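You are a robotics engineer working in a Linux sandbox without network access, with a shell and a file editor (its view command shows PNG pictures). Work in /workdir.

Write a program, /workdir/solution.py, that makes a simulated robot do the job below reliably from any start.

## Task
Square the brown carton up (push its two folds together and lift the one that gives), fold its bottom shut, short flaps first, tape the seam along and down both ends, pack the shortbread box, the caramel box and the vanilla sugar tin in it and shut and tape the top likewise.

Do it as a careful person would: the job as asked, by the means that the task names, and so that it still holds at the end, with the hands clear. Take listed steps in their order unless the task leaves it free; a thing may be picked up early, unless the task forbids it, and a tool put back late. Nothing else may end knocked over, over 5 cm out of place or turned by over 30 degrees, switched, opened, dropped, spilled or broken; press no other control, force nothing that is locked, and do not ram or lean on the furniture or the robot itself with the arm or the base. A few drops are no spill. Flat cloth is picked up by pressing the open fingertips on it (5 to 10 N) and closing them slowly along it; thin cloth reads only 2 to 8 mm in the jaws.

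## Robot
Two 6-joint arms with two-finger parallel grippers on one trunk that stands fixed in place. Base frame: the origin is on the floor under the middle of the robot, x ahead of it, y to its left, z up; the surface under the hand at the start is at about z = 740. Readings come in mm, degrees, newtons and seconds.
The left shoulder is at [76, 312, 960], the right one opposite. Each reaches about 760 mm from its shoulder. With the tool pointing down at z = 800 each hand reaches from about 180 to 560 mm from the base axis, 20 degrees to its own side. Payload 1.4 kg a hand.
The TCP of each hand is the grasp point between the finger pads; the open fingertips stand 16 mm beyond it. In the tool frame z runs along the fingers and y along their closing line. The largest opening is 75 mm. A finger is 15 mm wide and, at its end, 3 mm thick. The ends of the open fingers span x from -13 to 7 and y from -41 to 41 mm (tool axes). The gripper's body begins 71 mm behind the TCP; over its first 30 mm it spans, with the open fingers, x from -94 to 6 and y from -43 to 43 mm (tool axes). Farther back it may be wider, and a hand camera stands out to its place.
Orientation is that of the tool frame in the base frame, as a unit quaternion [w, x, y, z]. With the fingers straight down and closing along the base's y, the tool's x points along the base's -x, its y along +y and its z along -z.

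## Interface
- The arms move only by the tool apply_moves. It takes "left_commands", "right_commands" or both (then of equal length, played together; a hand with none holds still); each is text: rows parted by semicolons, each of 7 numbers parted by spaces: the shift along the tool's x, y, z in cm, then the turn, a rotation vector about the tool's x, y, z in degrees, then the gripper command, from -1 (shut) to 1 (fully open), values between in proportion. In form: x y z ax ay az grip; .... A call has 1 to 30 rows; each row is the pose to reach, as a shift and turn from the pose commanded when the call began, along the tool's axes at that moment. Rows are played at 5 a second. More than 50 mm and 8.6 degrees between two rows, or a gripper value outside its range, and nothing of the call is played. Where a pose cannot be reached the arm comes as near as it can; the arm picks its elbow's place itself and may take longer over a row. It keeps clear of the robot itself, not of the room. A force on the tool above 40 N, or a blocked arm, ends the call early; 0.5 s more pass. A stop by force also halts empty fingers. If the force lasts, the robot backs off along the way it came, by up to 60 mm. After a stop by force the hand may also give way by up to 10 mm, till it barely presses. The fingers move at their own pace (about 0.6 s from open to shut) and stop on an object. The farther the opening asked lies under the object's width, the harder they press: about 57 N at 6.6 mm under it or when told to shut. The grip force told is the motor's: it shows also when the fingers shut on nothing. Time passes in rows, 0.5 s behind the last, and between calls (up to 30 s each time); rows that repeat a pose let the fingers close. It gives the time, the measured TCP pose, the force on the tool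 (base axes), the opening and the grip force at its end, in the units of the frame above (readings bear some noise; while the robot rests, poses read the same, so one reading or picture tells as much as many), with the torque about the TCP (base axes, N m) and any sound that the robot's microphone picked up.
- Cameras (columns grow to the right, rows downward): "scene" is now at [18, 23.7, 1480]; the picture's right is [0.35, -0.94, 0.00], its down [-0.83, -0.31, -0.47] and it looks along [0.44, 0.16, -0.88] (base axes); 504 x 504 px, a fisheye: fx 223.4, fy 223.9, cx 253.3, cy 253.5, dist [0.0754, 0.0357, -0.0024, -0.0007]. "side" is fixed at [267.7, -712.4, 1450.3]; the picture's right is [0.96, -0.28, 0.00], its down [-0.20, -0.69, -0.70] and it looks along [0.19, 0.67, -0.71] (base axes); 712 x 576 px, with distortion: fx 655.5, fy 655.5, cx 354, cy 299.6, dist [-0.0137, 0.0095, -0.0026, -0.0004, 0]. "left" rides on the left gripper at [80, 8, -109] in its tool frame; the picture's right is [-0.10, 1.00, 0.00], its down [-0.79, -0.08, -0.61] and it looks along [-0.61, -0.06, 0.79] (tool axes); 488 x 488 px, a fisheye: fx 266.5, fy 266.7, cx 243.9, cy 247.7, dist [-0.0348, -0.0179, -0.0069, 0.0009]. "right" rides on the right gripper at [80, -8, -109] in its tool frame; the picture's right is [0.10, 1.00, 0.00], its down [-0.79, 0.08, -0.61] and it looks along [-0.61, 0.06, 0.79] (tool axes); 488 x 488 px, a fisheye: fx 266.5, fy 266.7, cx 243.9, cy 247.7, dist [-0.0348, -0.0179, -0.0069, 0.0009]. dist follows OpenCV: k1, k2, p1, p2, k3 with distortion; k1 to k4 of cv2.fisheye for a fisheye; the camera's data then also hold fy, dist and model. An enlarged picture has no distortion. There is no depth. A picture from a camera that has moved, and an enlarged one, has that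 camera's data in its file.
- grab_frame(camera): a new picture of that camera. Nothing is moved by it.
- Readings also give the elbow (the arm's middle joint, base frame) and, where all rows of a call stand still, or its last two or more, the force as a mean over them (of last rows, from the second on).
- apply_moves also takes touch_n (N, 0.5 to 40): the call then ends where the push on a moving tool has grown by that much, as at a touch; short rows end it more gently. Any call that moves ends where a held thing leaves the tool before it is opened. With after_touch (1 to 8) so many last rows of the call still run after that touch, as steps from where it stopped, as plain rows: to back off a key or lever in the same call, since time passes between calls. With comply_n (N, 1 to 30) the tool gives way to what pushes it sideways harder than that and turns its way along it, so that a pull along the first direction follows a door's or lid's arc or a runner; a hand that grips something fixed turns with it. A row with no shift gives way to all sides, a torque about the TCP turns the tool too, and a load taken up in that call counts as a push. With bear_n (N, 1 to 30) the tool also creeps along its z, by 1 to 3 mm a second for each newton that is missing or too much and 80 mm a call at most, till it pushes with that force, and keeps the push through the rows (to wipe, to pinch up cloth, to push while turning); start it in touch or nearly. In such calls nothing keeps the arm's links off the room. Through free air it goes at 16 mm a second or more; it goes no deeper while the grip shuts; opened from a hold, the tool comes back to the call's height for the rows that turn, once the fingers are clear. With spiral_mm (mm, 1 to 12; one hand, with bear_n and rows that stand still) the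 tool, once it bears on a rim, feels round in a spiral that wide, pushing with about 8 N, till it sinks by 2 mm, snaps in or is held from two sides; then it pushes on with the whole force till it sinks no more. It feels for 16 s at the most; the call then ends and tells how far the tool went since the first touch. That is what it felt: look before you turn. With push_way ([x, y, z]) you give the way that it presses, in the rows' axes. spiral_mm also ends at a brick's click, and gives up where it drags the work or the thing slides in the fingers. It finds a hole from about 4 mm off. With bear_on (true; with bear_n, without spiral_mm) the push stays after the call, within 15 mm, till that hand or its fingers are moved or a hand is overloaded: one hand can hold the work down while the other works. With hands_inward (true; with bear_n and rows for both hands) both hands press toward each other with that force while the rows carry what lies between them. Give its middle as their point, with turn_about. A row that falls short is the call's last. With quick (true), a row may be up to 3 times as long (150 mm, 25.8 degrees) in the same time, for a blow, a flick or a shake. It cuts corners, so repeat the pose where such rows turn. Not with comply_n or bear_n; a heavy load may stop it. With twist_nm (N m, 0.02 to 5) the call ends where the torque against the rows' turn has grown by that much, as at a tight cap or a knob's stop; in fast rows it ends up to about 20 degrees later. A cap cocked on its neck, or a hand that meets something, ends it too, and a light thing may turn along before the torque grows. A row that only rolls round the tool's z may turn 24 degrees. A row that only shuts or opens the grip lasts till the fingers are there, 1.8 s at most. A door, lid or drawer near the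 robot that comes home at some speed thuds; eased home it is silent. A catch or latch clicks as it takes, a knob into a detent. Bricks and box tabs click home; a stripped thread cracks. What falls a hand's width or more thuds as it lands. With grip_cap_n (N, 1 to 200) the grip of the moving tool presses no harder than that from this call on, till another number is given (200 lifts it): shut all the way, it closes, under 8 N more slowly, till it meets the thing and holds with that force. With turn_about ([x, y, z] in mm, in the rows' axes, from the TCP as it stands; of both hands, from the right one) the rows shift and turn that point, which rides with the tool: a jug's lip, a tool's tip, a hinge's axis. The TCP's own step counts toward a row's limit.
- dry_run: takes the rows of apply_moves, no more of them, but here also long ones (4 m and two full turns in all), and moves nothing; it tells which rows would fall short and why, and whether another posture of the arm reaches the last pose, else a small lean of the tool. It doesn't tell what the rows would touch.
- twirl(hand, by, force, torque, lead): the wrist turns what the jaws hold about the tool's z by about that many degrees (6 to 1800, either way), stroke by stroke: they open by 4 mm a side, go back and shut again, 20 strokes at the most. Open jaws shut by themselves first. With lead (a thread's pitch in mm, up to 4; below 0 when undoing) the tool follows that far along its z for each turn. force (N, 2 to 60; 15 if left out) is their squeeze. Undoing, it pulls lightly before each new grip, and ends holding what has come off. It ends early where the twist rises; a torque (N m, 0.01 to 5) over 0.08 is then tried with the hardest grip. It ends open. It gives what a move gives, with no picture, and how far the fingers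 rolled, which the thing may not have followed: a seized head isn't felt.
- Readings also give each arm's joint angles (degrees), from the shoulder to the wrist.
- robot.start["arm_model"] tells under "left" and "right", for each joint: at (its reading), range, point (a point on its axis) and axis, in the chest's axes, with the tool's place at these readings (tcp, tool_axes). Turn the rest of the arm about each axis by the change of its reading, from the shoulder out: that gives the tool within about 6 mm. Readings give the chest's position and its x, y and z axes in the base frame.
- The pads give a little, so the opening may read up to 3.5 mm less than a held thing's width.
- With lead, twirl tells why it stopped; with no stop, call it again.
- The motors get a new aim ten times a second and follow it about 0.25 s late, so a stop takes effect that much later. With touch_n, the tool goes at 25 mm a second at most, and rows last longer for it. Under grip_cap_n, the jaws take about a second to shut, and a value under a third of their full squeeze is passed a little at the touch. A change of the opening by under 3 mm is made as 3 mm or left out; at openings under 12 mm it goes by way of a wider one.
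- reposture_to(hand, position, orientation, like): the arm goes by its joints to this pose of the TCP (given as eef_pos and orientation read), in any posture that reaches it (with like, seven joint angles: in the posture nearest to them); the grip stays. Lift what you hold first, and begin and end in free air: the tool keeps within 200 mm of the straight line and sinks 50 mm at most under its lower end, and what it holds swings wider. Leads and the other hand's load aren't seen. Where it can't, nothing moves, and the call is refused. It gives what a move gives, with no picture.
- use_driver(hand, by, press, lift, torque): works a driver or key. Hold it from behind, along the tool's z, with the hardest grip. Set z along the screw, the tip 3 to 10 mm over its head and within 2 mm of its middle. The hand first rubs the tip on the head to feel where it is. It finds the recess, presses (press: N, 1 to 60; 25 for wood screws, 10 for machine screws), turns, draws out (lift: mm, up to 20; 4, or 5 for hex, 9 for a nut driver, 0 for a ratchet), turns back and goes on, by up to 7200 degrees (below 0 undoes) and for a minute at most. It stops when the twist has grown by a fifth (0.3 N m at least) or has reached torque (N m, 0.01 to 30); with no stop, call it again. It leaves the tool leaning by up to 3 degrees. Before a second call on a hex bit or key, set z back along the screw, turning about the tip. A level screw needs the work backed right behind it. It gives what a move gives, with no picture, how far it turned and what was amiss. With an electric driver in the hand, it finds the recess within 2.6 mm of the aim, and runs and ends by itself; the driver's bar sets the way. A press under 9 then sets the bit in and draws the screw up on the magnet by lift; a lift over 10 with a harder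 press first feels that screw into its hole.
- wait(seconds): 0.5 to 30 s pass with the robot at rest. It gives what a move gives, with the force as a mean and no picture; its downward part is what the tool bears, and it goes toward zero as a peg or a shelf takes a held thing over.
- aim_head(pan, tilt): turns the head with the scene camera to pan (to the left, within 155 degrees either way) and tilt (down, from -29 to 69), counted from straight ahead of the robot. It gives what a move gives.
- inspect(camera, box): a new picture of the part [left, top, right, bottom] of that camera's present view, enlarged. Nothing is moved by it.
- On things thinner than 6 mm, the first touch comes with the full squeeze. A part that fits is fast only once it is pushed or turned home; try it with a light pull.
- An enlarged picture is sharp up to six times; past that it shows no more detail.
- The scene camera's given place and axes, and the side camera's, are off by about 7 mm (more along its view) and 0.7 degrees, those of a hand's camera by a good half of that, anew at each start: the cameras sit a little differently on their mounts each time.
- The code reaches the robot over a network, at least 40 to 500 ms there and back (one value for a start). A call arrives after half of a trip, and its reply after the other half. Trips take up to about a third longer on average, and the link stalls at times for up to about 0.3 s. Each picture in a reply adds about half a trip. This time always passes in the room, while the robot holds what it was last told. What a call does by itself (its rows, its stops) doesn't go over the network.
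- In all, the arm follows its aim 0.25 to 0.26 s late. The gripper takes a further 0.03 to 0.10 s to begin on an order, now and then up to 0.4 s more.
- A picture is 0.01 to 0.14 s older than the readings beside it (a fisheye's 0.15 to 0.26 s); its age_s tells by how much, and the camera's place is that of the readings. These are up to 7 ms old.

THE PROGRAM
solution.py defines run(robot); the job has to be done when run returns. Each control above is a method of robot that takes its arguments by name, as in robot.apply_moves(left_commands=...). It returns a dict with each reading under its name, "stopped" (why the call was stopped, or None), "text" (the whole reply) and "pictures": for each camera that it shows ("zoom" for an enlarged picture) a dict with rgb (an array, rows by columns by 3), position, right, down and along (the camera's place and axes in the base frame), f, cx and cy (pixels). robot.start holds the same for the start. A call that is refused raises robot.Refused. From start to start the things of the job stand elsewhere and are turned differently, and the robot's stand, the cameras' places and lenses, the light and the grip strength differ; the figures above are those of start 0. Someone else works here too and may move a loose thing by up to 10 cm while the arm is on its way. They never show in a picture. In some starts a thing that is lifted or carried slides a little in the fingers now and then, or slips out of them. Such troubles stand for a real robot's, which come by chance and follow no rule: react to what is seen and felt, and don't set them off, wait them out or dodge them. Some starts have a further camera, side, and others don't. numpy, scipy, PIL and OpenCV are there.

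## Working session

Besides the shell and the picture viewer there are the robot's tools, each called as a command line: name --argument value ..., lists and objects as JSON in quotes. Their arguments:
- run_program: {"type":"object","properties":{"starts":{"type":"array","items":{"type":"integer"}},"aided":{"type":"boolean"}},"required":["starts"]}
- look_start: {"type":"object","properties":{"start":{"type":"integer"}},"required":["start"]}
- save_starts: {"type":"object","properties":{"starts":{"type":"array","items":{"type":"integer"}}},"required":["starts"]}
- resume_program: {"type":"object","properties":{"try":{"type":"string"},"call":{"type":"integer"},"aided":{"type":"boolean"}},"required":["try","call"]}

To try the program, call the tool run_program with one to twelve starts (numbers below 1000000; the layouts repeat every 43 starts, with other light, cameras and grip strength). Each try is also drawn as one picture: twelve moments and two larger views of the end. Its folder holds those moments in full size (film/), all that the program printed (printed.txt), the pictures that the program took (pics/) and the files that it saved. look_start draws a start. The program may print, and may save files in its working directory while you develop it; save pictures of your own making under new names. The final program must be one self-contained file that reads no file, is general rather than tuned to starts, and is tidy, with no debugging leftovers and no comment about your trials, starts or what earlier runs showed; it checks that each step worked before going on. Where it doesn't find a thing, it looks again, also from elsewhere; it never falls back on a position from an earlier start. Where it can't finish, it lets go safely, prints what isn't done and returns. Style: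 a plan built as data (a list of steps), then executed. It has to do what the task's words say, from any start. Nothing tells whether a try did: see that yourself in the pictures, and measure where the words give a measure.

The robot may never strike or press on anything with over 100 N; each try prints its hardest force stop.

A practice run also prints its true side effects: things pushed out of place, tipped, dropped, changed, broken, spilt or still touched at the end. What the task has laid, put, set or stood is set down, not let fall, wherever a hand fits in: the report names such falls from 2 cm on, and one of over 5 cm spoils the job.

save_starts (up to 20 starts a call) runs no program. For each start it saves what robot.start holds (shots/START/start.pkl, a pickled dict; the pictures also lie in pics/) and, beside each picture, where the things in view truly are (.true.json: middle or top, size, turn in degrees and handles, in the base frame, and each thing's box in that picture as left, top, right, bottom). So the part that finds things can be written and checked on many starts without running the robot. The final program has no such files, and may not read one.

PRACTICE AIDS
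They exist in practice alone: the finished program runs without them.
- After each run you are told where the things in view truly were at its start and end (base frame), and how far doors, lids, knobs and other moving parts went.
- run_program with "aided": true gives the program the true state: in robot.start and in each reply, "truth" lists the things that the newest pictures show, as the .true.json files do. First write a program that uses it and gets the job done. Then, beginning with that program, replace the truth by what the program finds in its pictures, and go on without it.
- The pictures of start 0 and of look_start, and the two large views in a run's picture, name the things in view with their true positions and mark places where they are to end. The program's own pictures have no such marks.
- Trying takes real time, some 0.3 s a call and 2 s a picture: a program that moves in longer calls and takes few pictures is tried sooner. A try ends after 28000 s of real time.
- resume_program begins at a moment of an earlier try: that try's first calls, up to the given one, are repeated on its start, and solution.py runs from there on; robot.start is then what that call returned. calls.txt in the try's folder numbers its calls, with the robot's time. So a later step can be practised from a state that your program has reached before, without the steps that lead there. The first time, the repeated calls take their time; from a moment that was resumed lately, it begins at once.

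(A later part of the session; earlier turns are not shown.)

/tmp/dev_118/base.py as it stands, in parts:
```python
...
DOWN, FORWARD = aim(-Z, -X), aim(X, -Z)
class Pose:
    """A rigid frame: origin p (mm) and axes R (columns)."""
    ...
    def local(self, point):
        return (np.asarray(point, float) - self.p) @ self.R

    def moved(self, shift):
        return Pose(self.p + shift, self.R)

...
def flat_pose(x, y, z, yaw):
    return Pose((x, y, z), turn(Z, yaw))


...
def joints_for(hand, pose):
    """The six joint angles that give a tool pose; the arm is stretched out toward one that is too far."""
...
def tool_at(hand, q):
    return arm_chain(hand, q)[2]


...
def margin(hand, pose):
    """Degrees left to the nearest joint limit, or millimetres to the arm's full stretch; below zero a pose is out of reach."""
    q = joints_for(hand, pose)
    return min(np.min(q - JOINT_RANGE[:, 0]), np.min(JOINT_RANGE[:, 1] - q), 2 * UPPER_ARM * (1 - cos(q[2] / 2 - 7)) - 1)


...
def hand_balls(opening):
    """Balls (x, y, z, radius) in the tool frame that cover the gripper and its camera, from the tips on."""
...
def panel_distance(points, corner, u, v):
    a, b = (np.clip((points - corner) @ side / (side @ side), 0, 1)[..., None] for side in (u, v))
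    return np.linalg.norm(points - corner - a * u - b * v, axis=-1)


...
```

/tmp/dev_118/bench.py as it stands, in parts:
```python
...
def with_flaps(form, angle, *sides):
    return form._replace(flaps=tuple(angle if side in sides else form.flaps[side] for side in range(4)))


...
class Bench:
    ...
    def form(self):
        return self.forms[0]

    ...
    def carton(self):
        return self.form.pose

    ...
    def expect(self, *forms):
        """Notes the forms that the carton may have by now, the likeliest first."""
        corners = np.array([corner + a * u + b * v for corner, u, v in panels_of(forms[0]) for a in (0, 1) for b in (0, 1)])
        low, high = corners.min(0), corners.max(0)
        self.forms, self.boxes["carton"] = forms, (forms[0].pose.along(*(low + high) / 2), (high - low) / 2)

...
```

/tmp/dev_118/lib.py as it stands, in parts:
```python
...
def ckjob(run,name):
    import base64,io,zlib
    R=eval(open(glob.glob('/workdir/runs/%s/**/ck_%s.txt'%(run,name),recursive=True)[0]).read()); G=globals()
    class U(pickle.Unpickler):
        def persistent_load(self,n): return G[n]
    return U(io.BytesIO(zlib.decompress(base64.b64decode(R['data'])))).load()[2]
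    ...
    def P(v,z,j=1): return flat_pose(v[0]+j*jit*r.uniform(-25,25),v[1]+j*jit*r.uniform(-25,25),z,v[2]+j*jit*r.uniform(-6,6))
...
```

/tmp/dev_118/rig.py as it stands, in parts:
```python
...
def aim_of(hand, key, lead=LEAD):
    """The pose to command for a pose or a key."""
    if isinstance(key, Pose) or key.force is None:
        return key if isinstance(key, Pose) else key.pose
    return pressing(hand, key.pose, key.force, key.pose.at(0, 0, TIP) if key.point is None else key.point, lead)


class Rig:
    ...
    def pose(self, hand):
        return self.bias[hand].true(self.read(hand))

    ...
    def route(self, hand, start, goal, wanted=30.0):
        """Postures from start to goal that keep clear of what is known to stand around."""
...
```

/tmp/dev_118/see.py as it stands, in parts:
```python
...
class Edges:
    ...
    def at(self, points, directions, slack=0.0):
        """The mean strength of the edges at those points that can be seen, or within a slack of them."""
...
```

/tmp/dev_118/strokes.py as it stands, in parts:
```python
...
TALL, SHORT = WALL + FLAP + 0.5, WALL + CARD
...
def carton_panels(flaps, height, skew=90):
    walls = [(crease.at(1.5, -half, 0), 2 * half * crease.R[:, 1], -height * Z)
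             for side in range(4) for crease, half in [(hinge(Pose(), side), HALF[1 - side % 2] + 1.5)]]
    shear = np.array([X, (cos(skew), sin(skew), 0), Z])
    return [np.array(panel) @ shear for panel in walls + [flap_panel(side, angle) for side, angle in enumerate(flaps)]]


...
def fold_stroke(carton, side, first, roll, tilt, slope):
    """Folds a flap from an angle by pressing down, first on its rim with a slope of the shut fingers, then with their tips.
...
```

View /tmp/a.png

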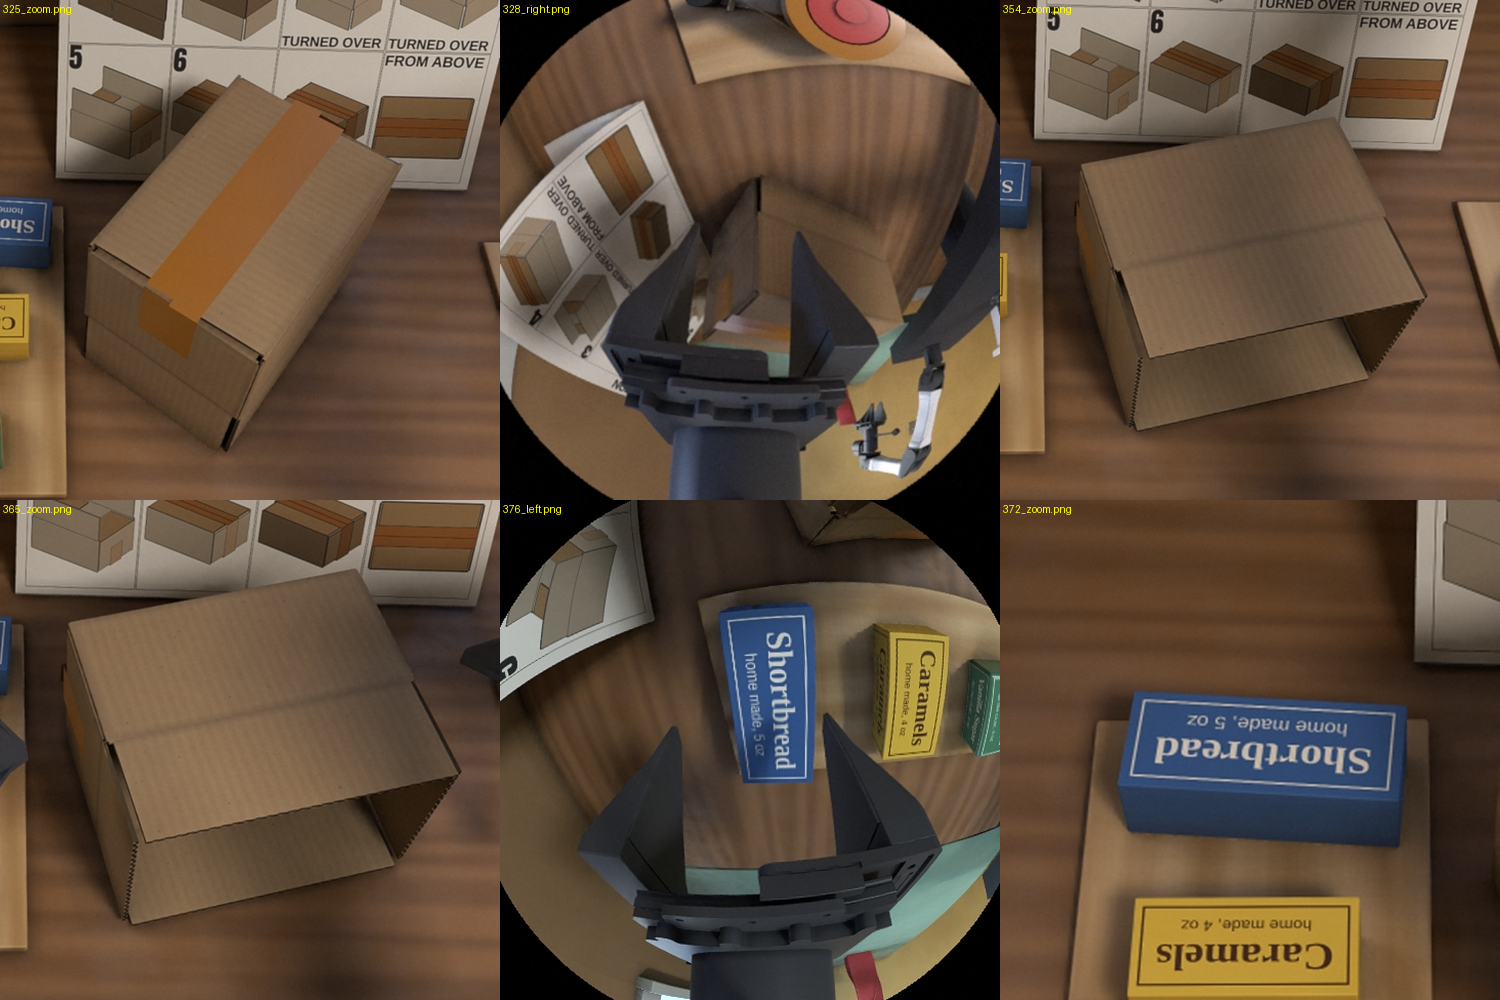

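```bash
cd /workdir/dev; python3 - <<'EOF'
from PIL import Image
import glob
R='/workdir/runs/119_start22/'
print(sorted(glob.glob(R+'pics/1[6-9]*.png')))
fs=sorted(glob.glob(R+'pics/17*.png'))[-1:]+[R+'pics/186_zoom.png',R+'film/07_444s.png']+sorted(glob.glob('/workdir/runs/119_start19/pics/5[1-6]*right.png'))[:4]
ims=[Image.open(f).convert('RGB') for f in fs]; ims=[i.resize((int(i.width*420/i.height),420)) for i in ims]
W=Image.new('RGB',(1700,840)); x=0
for k,i in enumerate(ims):
    if k==3: x=0
    W.paste(i,(x,420*(k>=3))); x+=i.width
W.save('/tmp/a.png'); print(fs)
EOF
```

```text
['/workdir/runs/119_start22/pics/165_zoom.png', '/workdir/runs/119_start22/pics/168_zoom.png', '/workdir/runs/119_start22/pics/176_zoom.png', '/workdir/runs/119_start22/pics/178_zoom.png', '/workdir/runs/119_start22/pics/186_zoom.png', '/workdir/runs/119_start22/pics/188_zoom.png']
['/workdir/runs/119_start22/pics/178_zoom.png', '/workdir/runs/119_start22/pics/186_zoom.png', '/workdir/runs/119_start22/film/07_444s.png']
```

View /tmp/a.png

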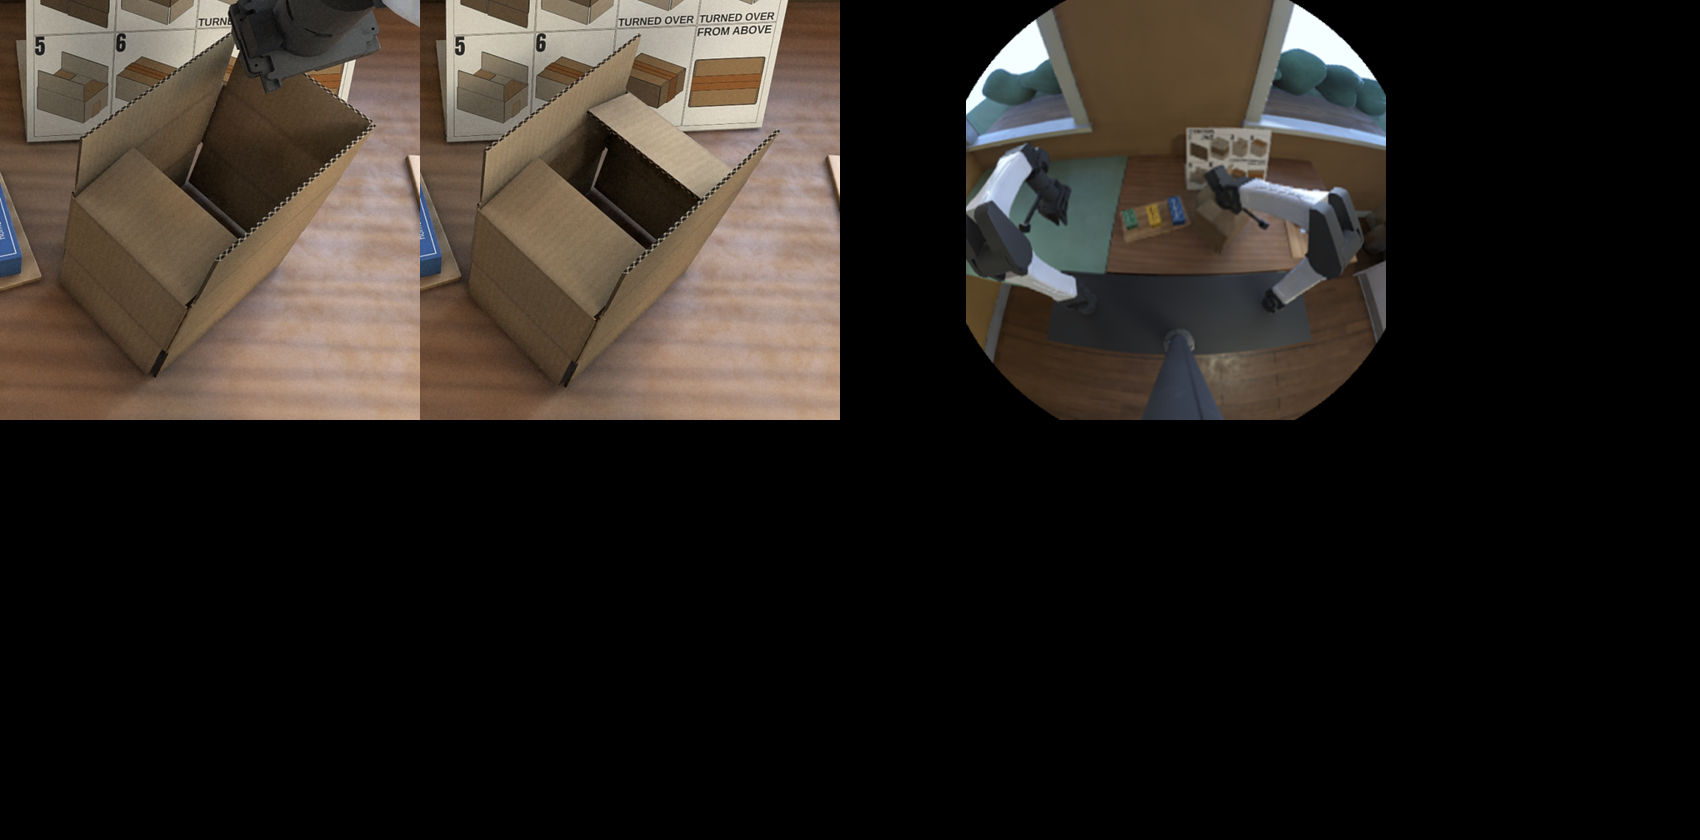

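```bash
cd /workdir/dev; ls ../runs/119_start22/pics | grep png | tail -48 | head -24 | tr '\n' ' '; echo; ls ../runs/119_start19/pics | grep png | tail -50 | head -34| tr '\n' ' '
```

```text
298_zoom.png 302_right.png 304_zoom.png 311_zoom.png 312_zoom.png 315_right.png 319_zoom.png 321_zoom.png 324_right.png 327_zoom.png 329_zoom.png 332_right.png 335_zoom.png 342_zoom.png 343_zoom.png 346_right.png 348_zoom.png 350_zoom.png 352_zoom.png 356_right.png 358_zoom.png 365_zoom.png 366_zoom.png 369_right.png 
501_zoom.png 504_zoom.png 511_zoom.png 513_zoom.png 520_zoom.png 522_zoom.png 530_zoom.png 532_zoom.png 543_zoom.png 545_zoom.png 556_zoom.png 558_zoom.png 565_zoom.png 567_zoom.png 575_zoom.png 576_zoom.png 579_right.png 586_zoom.png 592_right.png 600_right.png 606_right.png 620_right.png 626_zoom.png 627_zoom.png 634_zoom.png 635_zoom.png 637_zoom.png 639_zoom.png 646_zoom.png 647_zoom.png 649_zoom.png 651_zoom.png 659_zoom.png 660_zoom.png 
```

```bash
cd /workdir/dev; ls ../runs/119_start22/pics | grep png | awk -F_ '$1>186 && $1<260' | tr '\n' ' '; python3 - <<'EOF'
from PIL import Image,ImageDraw
import glob
A=[f for f in sorted(glob.glob('/workdir/runs/119_start22/pics/*.png')) if 210<int(f.split('/')[-1][:3])<240][:4]
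B=[glob.glob('/workdir/runs/119_start19/pics/%d_*.png'%k)[0] for k in (586,592,600,606,620,626,627)]
fs=A+B
W=Image.new('RGB',(1600,1200))
for k,f in enumerate(fs):
    i=Image.open(f).convert('RGB').resize((400,400)); ImageDraw.Draw(i).text((3,3),f[-26:],fill=(255,255,0)); W.paste(i,(400*(k%4),400*(k//4)))
W.save('/tmp/a.png')
EOF
```

```text
188_zoom.png 201_zoom.png 203_zoom.png 215_zoom.png 217_zoom.png 226_zoom.png 229_zoom.png 232_right.png 235_zoom.png 242_zoom.png 243_zoom.png 246_right.png 248_zoom.png 251_zoom.png 253_zoom.png 256_right.png 258_zoom.png 
```

View /tmp/a.png

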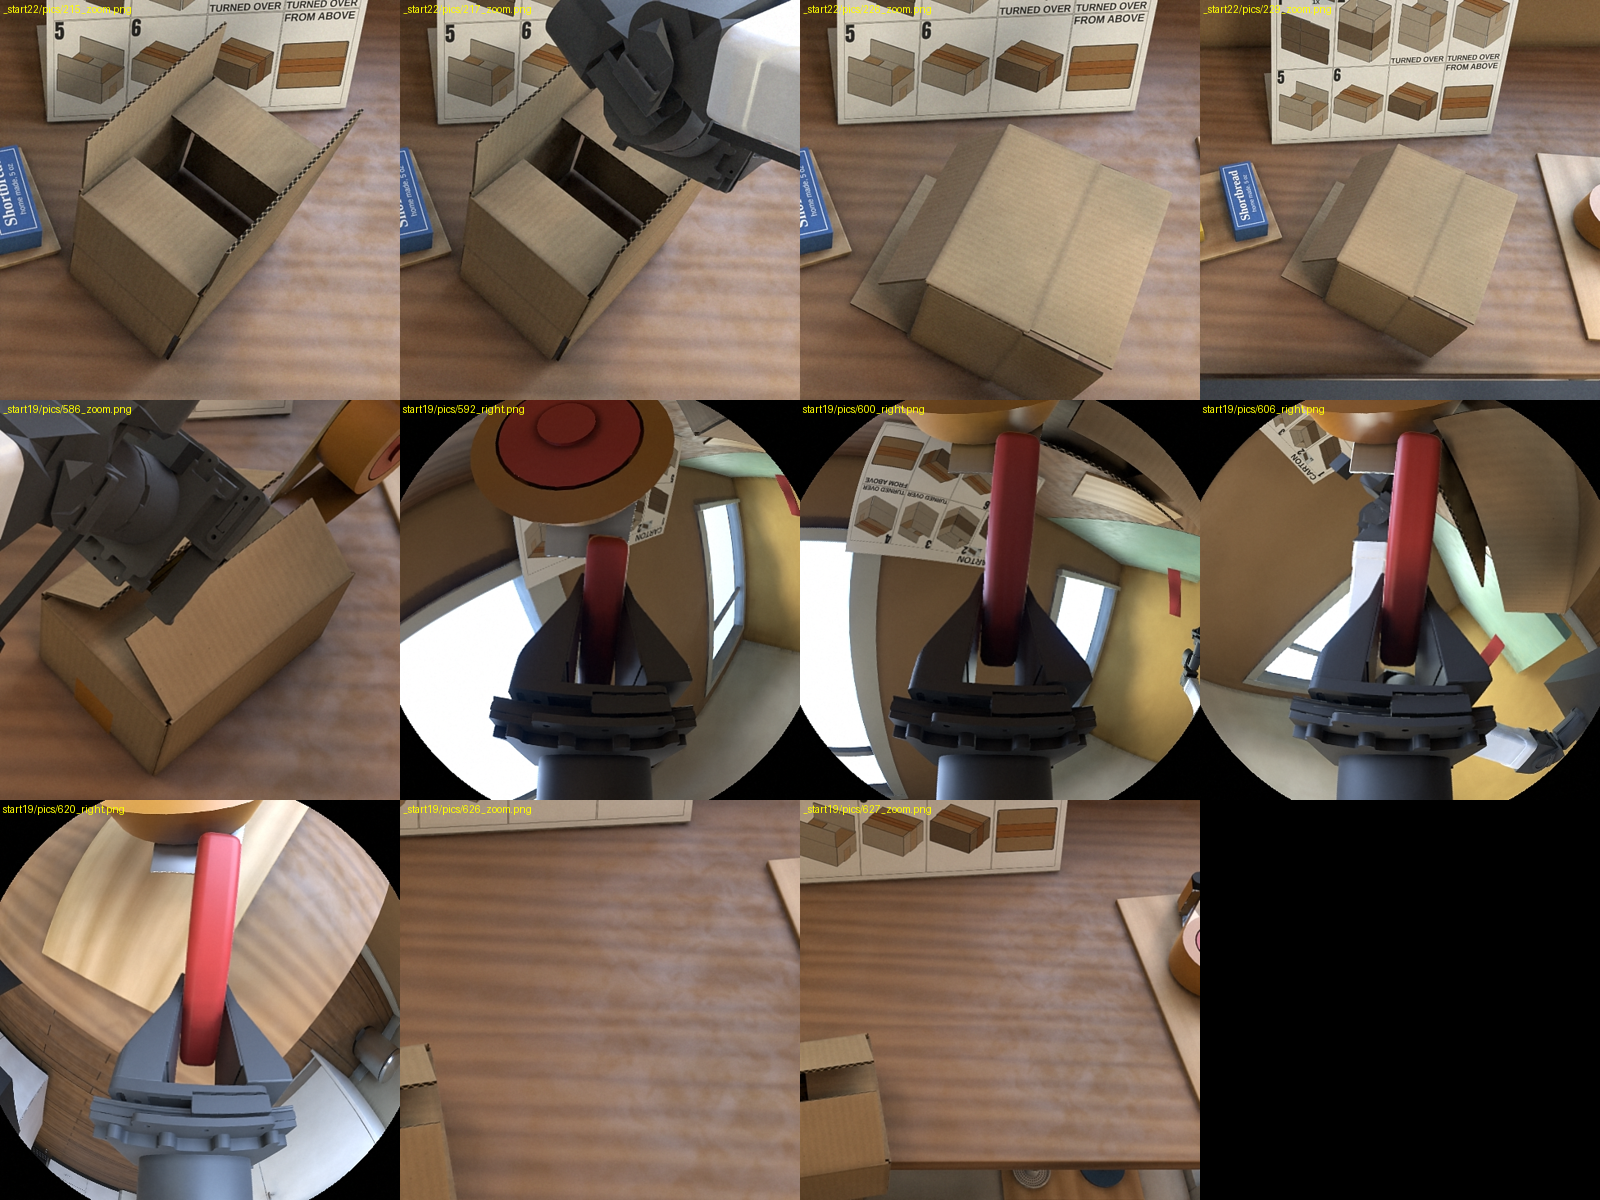

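```bash
cd /workdir/dev; cat > t.py <<'EOF'
from lib import *
job=ckjob('119_start22','9'); B=job.bench; C=flat_pose(411,-193,B.carton.p[2],136); print(B.form.flaps,B.form.skew)
keys=fold_stroke(C,1,0,0,45,22)
balls=hand_balls(0); np.set_printoptions(precision=0,suppress=True,linewidth=200)
def rep(tag,p,ang):
    c=C.local(p.at(balls[:,:3])); P=carton_panels((93,ang,92,-3),TALL)
    d1=panel_distance(c,*P[5])-balls[:,3]; d3=panel_distance(c,*P[7])-balls[:,3]
    print(tag,'tip',C.local(p.at(0,0,16)),'z',p.R[:,2]@C.R*100,'near %.0f (ball %d %s)'%(d1.min(),d1.argmin(),c[d1.argmin()]),'far %.0f (ball %d %s)'%(d3.min(),d3.argmin(),c[d3.argmin()]),'margin %.0f'%margin('right',p),joints_for('right',p), 'lead',C.local(aim_of('right',keys[tag]).p)-C.local(p.p) if isinstance(tag,int) else '')
for k,key in enumerate(keys): rep(k,key.pose,53)
up=keys[4].pose.moved(45*Z); rep('up',up,53)
job.rig.dice=np.random.default_rng(0)
B.expect(with_flaps(B.form._replace(pose=C),53,1)); rig=job.rig
true={'right':up,'left':Pose((290,390,1000),DOWN)}; rig.pose=lambda h:true[h]; rig.opening=lambda h:0; rig.jaw['right']=-1
goal=Pose((290,-390,1000),DOWN)
way=rig.route('right',joints_for('right',up),joints_for('right',goal))
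for q in way[::2]: rep('way',tool_at('right',q),53)
print(balls)
EOF
python3 t.py; cat see.py
```

```text
(100, 0, 97, -2) 86
0 tip [-47. 107.  97.] z [-71.  11. -70.] near 66 (ball 12 [ 17.  26. 132.]) far 100 (ball 12 [ 17.  26. 132.]) margin 26 [ 27.   2. 106.  62. 135. -27.] lead [ 0. -0.  0.]
1 tip [-47. 107.  70.] z [-71.  11. -70.] near 39 (ball 12 [ 17.  26. 105.]) far 90 (ball 12 [ 17.  26. 105.]) margin 32 [ 27.   3. 111.  56. 135. -27.] lead [ 0. -0.  0.]
2 tip [-47. 101.  73.] z [-71.  11. -70.] near 40 (ball 12 [ 17.  19. 107.]) far 85 (ball 12 [ 17.  19. 107.]) margin 31 [ 27.   4. 109.  57. 135. -27.] lead [ 25.   5. -48.]
3 tip [-47.  82.  71.] z [-71.  11. -70.] near 40 (ball 10 [  7.  37. 101.]) far 67 (ball 12 [ 17.   1. 105.]) margin 30 [ 28.   8. 105.  58. 135. -25.] lead [ 25.   5. -49.]
4 tip [-47.  54.  57.] z [-71.  11. -70.] near 18 (ball 6 [-6. 30. 80.]) far 36 (ball 12 [ 17. -27.  91.]) margin 30 [ 30.  15. 100.  58. 135. -23.] lead [ 21.   5. -46.]
5 tip [-47.  31.  26.] z [-71.  11. -70.] near -10 (ball 4 [-21.  21.  41.]) far 8 (ball 18 [ 44. -53.  69.]) margin 34 [ 31.  21.  99.  54. 135. -22.] lead [ 18.   5. -41.]
6 tip [-47.  29.  18.] z [-71.  -1. -71.] near -12 (ball 5 [-31.  22.  44.]) far 15 (ball 18 [ 44. -46.  75.]) margin 45 [ 30.  15. 108.  41. 133. -22.] lead [ 23.   8. -43.]
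7 tip [-47.  17.  12.] z [-71. -13. -69.] near -9 (ball 8 [ 8. 20. 50.]) far 13 (ball 12 [ 17. -47.  72.]) margin 48 [ 29.  11. 114.  30. 130. -21.] lead [ 26.  15. -48.]
8 tip [-47.  17.   7.] z [-71. -18. -68.] near -12 (ball 8 [ 8. 22. 45.]) far 18 (ball 12 [ 17. -43.  71.]) margin 50 [ 29.   8. 118.  24. 128. -21.] lead [ 27.  20. -48.]
9 tip [-47.  17.   4.] z [-71. -18. -68.] near -14 (ball 8 [ 8. 22. 42.]) far 17 (ball 12 [ 17. -43.  69.]) margin 50 [ 29.   9. 119.  24. 128. -21.] lead [ 32.  24. -55.]
up tip [-47.  54. 102.] z [-71.  11. -70.] near 62 (ball 6 [ -6.  30. 125.]) far 61 (ball 12 [ 17. -27. 136.]) margin 20 [ 30.  14.  91.  68. 135. -23.] lead 
way tip [-47.  54. 102.] z [-71.  11. -70.] near 62 (ball 6 [ -6.  30. 125.]) far 61 (ball 12 [ 17. -27. 136.]) margin 20 [ 30.  14.  91.  68. 135. -23.] lead 
way tip [-69.  43. 113.] z [-72.  11. -69.] near 67 (ball 0 [-64.  43. 115.]) far 61 (ball 12 [ -4. -38. 145.]) margin 21 [ 27.  17.  86.  67. 136. -28.] lead 
way tip [-80.  35. 121.] z [-72.  11. -68.] near 72 (ball 0 [-75.  35. 123.]) far 62 (ball 12 [-12. -45. 150.]) margin 20 [ 26.  19.  82.  68. 136. -32.] lead 
way tip [-75.  31. 125.] z [-71.  11. -69.] near 76 (ball 0 [-70.  31. 127.]) far 62 (ball 12 [ -3. -46. 151.]) margin 17 [ 27.  19.  80.  71. 135. -35.] lead 
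way tip [-63.  38. 128.] z [-69.  14. -71.] near 80 (ball 0 [-58.  38. 130.]) far 65 (ball 12 [ 12. -38. 149.]) margin 12 [ 29.  19.  79.  76. 135. -37.] lead 
way tip [-59.  59. 132.] z [-66.  22. -71.] near 87 (ball 12 [ 16. -18. 148.]) far 75 (ball 12 [ 16. -18. 148.]) margin 5 [ 28.  19.  79.  83. 134. -40.] lead 
way tip [-82.  78. 136.] z [-65.  28. -71.] near 84 (ball 12 [-10.  -3. 148.]) far 86 (ball 12 [-10.  -3. 148.]) margin 5 [ 24.  19.  79.  83. 135. -42.] lead 
way tip [-120.  117.  138.] z [-60.  37. -71.] near 83 (ball 12 [-58.  28. 149.]) far 111 (ball 12 [-58.  28. 149.]) margin 5 [ 15.  20.  77.  83. 135. -45.] lead 
way tip [-156.  176.  137.] z [-51.  46. -73.] near 100 (ball 12 [-111.   77.  150.]) far 151 (ball 18 [-87.  67. 162.]) margin 5 [  4.  20.  76.  83. 133. -47.] lead 
way tip [-169.  236.  127.] z [-38.  50. -78.] near 134 (ball 18 [-124.  118.  163.]) far 197 (ball 18 [-124.  118.  163.]) margin 5 [ -7.  19.  77.  83. 129. -46.] lead 
way tip [-149.  270.  108.] z [-24.  43. -87.] near 156 (ball 12 [-149.  169.  147.]) far 231 (ball 18 [-132.  153.  165.]) margin 5 [-15.  16.  81.  83. 120. -40.] lead 
way tip [-102.  264.   85.] z [-10.  26. -96.] near 156 (ball 12 [-126.  177.  145.]) far 240 (ball 18 [-113.  163.  167.]) margin 5 [-18.  11.  88.  83. 106. -31.] lead 
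way tip [-50. 226.  67.] z [  -0.   -0. -100.] near 148 (ball 12 [-95. 165. 145.]) far 234 (ball 18 [-87. 155. 171.]) margin 8 [-18.   4.  96.  80.  90. -18.] lead 
[[   0.    2.   11.    6.]
 [   0.   -2.   11.    6.]
 [  -2.    4.    0.    8.]
 [  -2.   -4.    0.    8.]
 [  -8.    7.  -14.   13.]
 [  -8.   -7.  -14.   13.]
 [ -20.   10.  -32.   18.]
 [ -20.  -10.  -32.   18.]
 [  -5.   12.  -50.   14.]
 [  -5.  -12.  -50.   14.]
 [ -40.   12.  -48.   18.]
 [ -40.  -12.  -48.   18.]
 [ -75.   12.  -62.   20.]
 [ -75.  -12.  -62.   20.]
 [ -12.   25.  -88.   20.]
 [ -12.  -25.  -88.   20.]
 [ -44.   25.  -88.   20.]
 [ -44.  -25.  -88.   20.]
 [ -76.   25.  -88.   20.]
 [ -76.  -25.  -88.   20.]
 [ -44.    0. -120.   38.]
 [ -44.    0. -166.   40.]
 [  15.    0. -125.   16.]
 [  45.    0. -128.   16.]
 [  80.    0. -120.   27.]]


# ---------------------------------------------------------------- fitting shapes to pictures

def outline(corner, u, v, pitch=6.0):
    """Points along a rectangle's rim, each with its direction."""
    return np.vstack([line(corner, corner + u, pitch), line(corner + v, corner + u + v, pitch),
                      line(corner, corner + v, pitch), line(corner + u, corner + u + v, pitch)])


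def line(a, b, pitch=6.0):
    a, b = vec(*a), vec(*b)
    n = max(2, int(np.linalg.norm(b - a) / pitch))
    return np.hstack([a + (np.arange(n)[:, None] + 0.5) / n * (b - a), np.tile(unit(b - a), (n, 1))])


def ring(centre, radius, pitch=5.0):
    t = np.arange(0, 2 * math.pi, pitch / radius)
    spokes = np.column_stack([np.cos(t), np.sin(t), 0 * t])
    return np.hstack([vec(*centre) + radius * spokes, np.cross(Z, spokes)])


def block(half, centre=(0, 0, 0)):
    """The six faces of a box, each as a corner and two sides."""
    sides = np.diag(2.0 * vec(*half))
    low = vec(*centre) - half
    return [(low + far * sides[i], sides[i - 1], sides[i - 2]) for i in range(3) for far in (0, 1)]


def unhidden(points, eye, panels):
    """Which points an eye sees past opaque rectangles."""
    seen = np.ones(len(points), bool)
    for corner, u, v in panels:
        normal = unit(np.cross(u, v))
        own, far = (points - corner) @ normal, (eye - corner) @ normal
        hit = points + (eye - points) * (own / (own - far + 1e-9))[:, None] - corner
        a, b = hit @ u / (u @ u), hit @ v / (v @ v)
        seen &= ~((own * far < 0) & (np.abs(own) > 0.5) & (a > 0) & (a < 1) & (b > 0) & (b < 1))
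    return seen


class Shape:
    """Edges to look for and the panels that may hide them, in the thing's own frame; plain panels show no other edges."""

    def __init__(self, panels=(), wire=None, plain=False):
        self.panels, self.plain = list(panels), plain
        wire = np.vstack([outline(*panel) for panel in self.panels]) if wire is None else wire
        self.wire = wire[np.unique(np.round(wire[:, :3] / 2), axis=0, return_index=True)[1]]

    def seen_from(self, eye):
        return self.wire[unhidden(self.wire[:, :3], eye, self.panels)]


def placed(panels, frame):
    return [(frame.at(corner), frame.R @ u, frame.R @ v) for corner, u, v in panels]


class Edges:
    """How clearly a picture shows an edge of each direction at each pixel, from 0 to 1."""

    BINS = 16

    def __init__(self, view):
        self.view = view
        r, g, b = cv2.split(np.log(view.rgb.astype(np.float32) + 10))
        layers = [cv2.GaussianBlur((r + g + b) / 3, (0, 0), 0.9)]
        layers += [cv2.GaussianBlur(c, (0, 0), 1.2) for c in (1.5 * (r - g), 0.8 * (g - b))]
        du, dv = (np.stack([cv2.Sobel(c, cv2.CV_32F, *d) for c in layers]) for d in ((1, 0), (0, 1)))
        along = [np.linalg.norm(du * math.cos(t) + dv * math.sin(t), axis=0)
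                 for t in np.arange(self.BINS) * math.pi / self.BINS]
        grain = np.median(along[0])
        self.sharp = []
        for k in range(self.BINS):
            edge = np.maximum(along[k - self.BINS // 2] - along[k] - 0.5 * grain, 0)
            edge = np.maximum(edge - 0.7 * cv2.GaussianBlur(edge, (0, 0), 3), 0)
            self.sharp.append(edge / (edge + 2.5 * grain))
        self.maps, self.strong = {0: np.array(self.sharp)}, np.max(self.sharp, axis=0) > 0.55

    def spread(self, pixels):
        if pixels not in self.maps:
            disc = cv2.getStructuringElement(cv2.MORPH_ELLIPSE, (2 * pixels + 1,) * 2)
            self.maps[pixels] = np.array([cv2.GaussianBlur(cv2.dilate(cv2.blur(m, (2, 2)), disc), (0, 0), pixels / 2)
                                          for m in self.sharp])
        return self.maps[pixels]

    def at(self, points, directions, slack=0.0):
        """The mean strength of the edges at those points that can be seen, or within a slack of them."""
        view = self.view
        uv = view.project(points)
        d = view.project(points + directions) - uv
        bins = np.round(np.arctan2(d[..., 1], d[..., 0]) * self.BINS / math.pi) % self.BINS
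        pixels = int(round(slack * view.f[0] / np.linalg.norm(points.reshape(-1, 3).mean(0) - view.pose.p)))
        strength = ndimage.map_coordinates(self.spread(pixels), [bins, uv[..., 1], uv[..., 0]], order=int(pixels < 2))
        clear = ndimage.map_coordinates(view.clear, [uv[..., 1], uv[..., 0]], order=0)
        return np.sum(strength * clear, -1) / np.maximum(np.sum(clear, -1), 0.4 * clear.shape[-1] + 1e-9)

    def score(self, wire, frames, slack=0.0):
        """The same for a wire that is put at each row of x, y, z and yaw."""
        scores = []
        for part in np.array_split(frames, 1 + len(frames) * len(wire) // 300000):
            R = Rotation.from_rotvec(np.radians(part[:, 3:]) * Z).as_matrix().transpose(0, 2, 1)
            scores.append(self.at(wire[:, :3] @ R + part[:, None, :3], wire[:, 3:] @ R, slack))
        return np.concatenate(scores)

    def stray(self, panels):
        """The share of some panels' faces on which the picture has strong edges, away from the panels' rims."""
        view = self.view
        faces = np.zeros_like(view.clear)
        for corner, u, v in panels:
            cv2.fillConvexPoly(faces, view.project(corner + np.array([0 * u, u, u + v, v])).astype(int), 1)
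        rims = np.vstack([outline(*panel, 4) for panel in panels])[:, :3]
        radius = round(5 * view.f[0] / np.linalg.norm(rims.mean(0) - view.pose.p))
        for u, v in view.project(rims[unhidden(rims, view.pose.p, panels)]):
            cv2.circle(faces, (int(u), int(v)), radius, 0, -1)
        seen = faces & cv2.erode(view.clear, np.ones((5 * radius + 1,) * 2, np.uint8))
        return np.sum(seen & self.strong) / max(seen.sum(), 0.4 * faces.sum(), 1)


def lattice(shift, shift_step, swing, swing_step):
    steps = [np.arange(-int(span / step + 0.5), int(span / step + 0.5) + 1) * step
             for span, step in ((shift, shift_step), (shift, shift_step), (0, 1), (swing, swing_step))]
    return np.stack(np.meshgrid(*steps), -1).reshape(-1, 4)


def fit(edges, shape, guess, shift, swing, step=6.0):
    """The level pose near a guess at which a shape's edges match a picture best, and how well."""
    def wire_at(row):
        return shape.seen_from(flat_pose(*row).local(edges.view.pose.p))

    per_mm = math.degrees(1 / np.percentile(np.linalg.norm(shape.wire[:, :2], axis=1), 80))
    rows = vec(*guess.p, guess.yaw) + lattice(shift, step, swing, step * per_mm)
    wire = wire_at(vec(*guess.p, guess.yaw))
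    scores = edges.score(wire[::1 + len(wire) // 90], rows, 0.6 * step)
    results = []
    while len(results) < 6 and scores.max() > 0:
        row = rows[scores.argmax()]
        scores[np.max(np.abs(rows - row) / (1, 1, 1, per_mm), axis=1) < 2.1 * step] = 0
        for fine in (step / 2, step / 4, 0.6):
            near = row + lattice(2 * fine, fine, 2 * fine * per_mm, fine * per_mm)
            found = edges.score(wire_at(row), near, 0.6 * fine * (fine > 2))
            row = near[found.argmax()]
        pose = flat_pose(*row)
        results.append((found.max() - (2 * edges.stray(placed(shape.panels, pose)) if shape.plain else 0), pose))
    return max(results, key=lambda result: result[0] - 0.04 * guess.gap(result[1])[1] / swing, default=(0.0, guess))
```

```bash
cd /workdir/runs; for d in 11[0-9]_start*; do awk -v d=$d '/^== (9|10) /{p=1;n=$2} /^== 11 /{p=0} p&&/plan folding/{h=$4" "$5" "$6" "$7} p&&/see carton/{if(!f)b=$3" "$4" "$5; else {print d,n,h,"|",b,"->",$3,$4,$5,"|",f; f=""}} p&&/^folded/{f=$2" "$3" "$4" "$5" "$6" "$7; for(i=8;i<=NF;i++) if($i~/^(bt|ft|t[0-9])/) f=f" "$i}' $d/printed.txt; done | cut -c1-170; sed -n '180,190p' 119_start22/calls.txt
```

```text
111_start13 9 ('right', 15, 45, 22)) | (415 -126 129) -> (431 -117 130) | R(418 -182 916) F(-3 1 17) t90 bt=9 ft=-7
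111_start13 10 ('right', 60, 15, 22)) | (431 -118 130) -> (421 -122 132) | R(431 -67 917) F(-0 0 14) t90 ft=3
111_start14 9 ('right', 0, 45, 22)) | (424 -135 132) -> (443 -124 134) | R(425 -192 916) F(-3 0 16) t90 bt=6 ft=-3
111_start14 10 ('right', 60, 15, 22)) | (443 -124 134) -> (435 -128 134) | R(441 -74 916) F(-1 1 14) t90 ft=5
111_start2 9 ('right', 15, 30, 22)) | (470 -183 140) -> (479 -160 138) | R(464 -242 912) F(-3 -0 16) t90 bt=8 ft=-5
111_start2 10 ('right', 45, 0, 22)) | (479 -160 138) -> (437 -213 143) | R(480 -129 910) F(0 1 13) t90 bt=-2 ft=3
111_start2 10 ('right', 60, 0, 22)) | (451 -173 134) -> (434 -171 132) | R(453 -137 912) F(0 2 13) t90 ft=8
114_start2 9 ('right', 0, 45, 22)) | (437 -159 136) -> (456 -144 139) | R(438 -217 915) F(-2 0 16) t90 bt=6 ft=-3
114_start2 10 ('right', 45, 15, 17)) | (456 -144 139) -> (445 -157 139) | R(455 -98 914) F(2 2 14) t90 ft=8
114_start3 9 ('right', 0, 45, 22)) | (442 -151 130) -> (462 -141 132) | R(442 -209 917) F(-4 0 18) t90 bt=7 ft=-3
114_start3 10 ('right', 60, 15, 17)) | (461 -140 132) -> (456 -144 132) | R(461 -92 917) F(1 0 14) t90 bt=-2 ft=5
114_start8 9 ('right', 15, 45, 22)) | (421 -149 129) -> (441 -137 131) | R(420 -206 916) F(-3 1 18) t90 bt=8 ft=-6
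114_start8 10 ('right', 60, 15, 22)) | (441 -137 131) -> (434 -142 131) | R(442 -87 916) F(0 1 13) t90 ft=5
114_start9 9 ('right', 0, 45, 22)) | (368 -233 130) -> (383 -225 132) | R(363 -287 918) F(-4 0 18) t90 bt=6 ft=-4
114_start9 10 ('right', 45, 0, 22)) | (383 -225 132) -> (338 -269 134) | R(391 -192 915) F(1 -0 13) t90 bt=-2 ft=4
114_start9 10 ('right', 45, 0, 22)) | (338 -269 134) -> (320 -286 135) | R(345 -231 917) F(1 1 14) t90 ft=7
115_start10 9 ('right', 0, 45, 22)) | (429 -150 133) -> (447 -138 135) | R(430 -208 916) F(-2 -0 16) t90 bt=6 ft=-3
115_start10 10 ('right', 60, 15, 22)) | (447 -138 135) -> (438 -145 135) | R(444 -88 915) F(1 2 13) t90 ft=7
115_start17 9 ('right', 0, 45, 22)) | (445 -148 130) -> (466 -136 132) | R(443 -206 917) F(-2 -0 16) t90 bt=6 ft=-5
115_start17 10 ('right', 60, 15, 17)) | (463 -135 132) -> (460 -140 132) | R(465 -88 916) F(2 2 14) t90 bt=-2 ft=6
115_start45 9 ('right', 0, 45, 22)) | (419 -148 130) -> (437 -139 134) | R(419 -204 917) F(-1 1 17) t90 bt=6 ft=-4
115_start45 10 ('right', 60, 15, 22)) | (438 -139 134) -> (428 -142 134) | R(434 -89 916) F(-0 1 13) t90 ft=5
115_start52 9 ('right', 0, 45, 22)) | (361 -231 129) -> (379 -221 131) | R(360 -287 918) F(-3 2 18) t90 bt=6 ft=-3
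115_start52 10 ('right', 60, 0, 22)) | (379 -221 130) -> (375 -225 131) | R(386 -184 917) F(0 1 13) t90 ft=4
116_start11 9 ('right', 0, 45, 22)) | (427 -153 132) -> (444 -141 135) | R(427 -209 916) F(-3 1 16) t90 bt=6 ft=-5
116_start11 10 ('right', 60, 15, 22)) | (443 -141 135) -> (433 -148 136) | R(440 -90 916) F(0 2 14) t90 bt=-2 ft=5
116_start12 9 ('right', 0, 45, 22)) | (458 -167 134) -> (479 -152 137) | R(458 -226 915) F(-2 -1 16) t90 bt=6 ft=-4
116_start12 10 ('right', 60, 15, 17)) | (481 -152 137) -> (472 -156 136) | R(475 -104 915) F(3 2 14) t90 ft=7
116_start18 9 ('right', 0, 45, 22)) | (443 -150 136) -> (460 -137 138) | R(445 -209 918) F(-3 -0 17) t90 bt=7 ft=-2
116_start18 10 ('right', 60, 15, 17)) | (460 -137 138) -> (456 -143 138) | R(453 -88 918) F(2 2 15) t90 bt=-2 ft=5
116_start95 9 ('right', 0, 45, 22)) | (363 -233 130) -> (381 -225 132) | R(361 -290 918) F(-3 1 17) t90 bt=6 ft=-4
116_start95 10 ('right', 45, 0, 22)) | (380 -224 132) -> (362 -242 134) | R(394 -187 916) F(1 1 13) t90 ft=7
118_start15 9 ('right', 0, 45, 22)) | (431 -149 131) -> (450 -138 133) | R(431 -206 916) F(-3 -1 17) t90 bt=6 ft=-4
118_start15 10 ('right', 60, 15, 22)) | (432 -152 132) -> (425 -158 131) | R(428 -102 915) F(1 2 13) t90 bt=-2 ft=4
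118_start22 9 ('right', 0, 45, 22)) | (424 -215 133) -> (443 -205 135) | R(423 -274 917) F(-3 1 16) t90 bt=5 ft=-2
118_start22 10 ('right', 45, 0, 22)) | (442 -205 135) -> (395 -252 136) | R(452 -172 914) F(1 -0 14) t90 bt=-3 ft=3
118_start22 10 ('right', 45, 0, 22)) | (398 -254 135) -> (383 -276 138) | R(401 -212 916) F(-1 1 13) t90 ft=5
118_start28 9 ('right', 0, 45, 22)) | (411 -190 129) -> (425 -173 132) | R(409 -248 918) F(-2 -1 16) t90 bt=5 ft=-2
118_start28 10 ('right', 60, 0, 22)) | (425 -172 132) -> (423 -179 132) | R(430 -137 916) F(1 1 14) t90 ft=6
118_start54 9 ('right', 0, 45, 22)) | (448 -153 130) -> (466 -143 132) | R(448 -209 914) F(-2 -1 16) t90 bt=5 ft=-4
118_start54 10 ('right', 60, 15, 17)) | (467 -142 132) -> (460 -147 132) | R(466 -93 914) F(1 -0 14) t90 ft=7
119_start19 9 ('right', 0, 45, 22)) | (451 -151 131) -> (470 -138 133) | R(451 -209 918) F(-2 -0 17) t90 bt=7 ft=-4
119_start19 10 ('right', 60, 15, 17)) | (470 -138 133) -> (465 -143 133) | R(467 -89 917) F(1 1 15) t90 bt=-2 ft=6
119_start22 10 ('right', 45, 0, 22)) | (411 -193 136) -> (369 -263 150) | R(413 -250 917) F(-5 1 17) t90 bt=6 ft=-3
119_start25 9 ('right', 0, 45, 22)) | (410 -178 130) -> (428 -166 134) | R(405 -237 916) F(-3 1 16) t90 bt=5 ft=-4
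119_start25 10 ('right', 60, 0, 22)) | (428 -166 134) -> (421 -177 135) | R(432 -128 915) F(0 0 14) t90 ft=5
180 434.5 s apply_moves
181 434.7 s inspect
182 436.5 s apply_moves
183 438.5 s apply_moves
184 444.0 s apply_moves
185 469.6 s wait
186 474.0 s apply_moves
187 478.6 s apply_moves
188 478.7 s inspect
189 482.0 s apply_moves
190 484.4 s apply_moves
```

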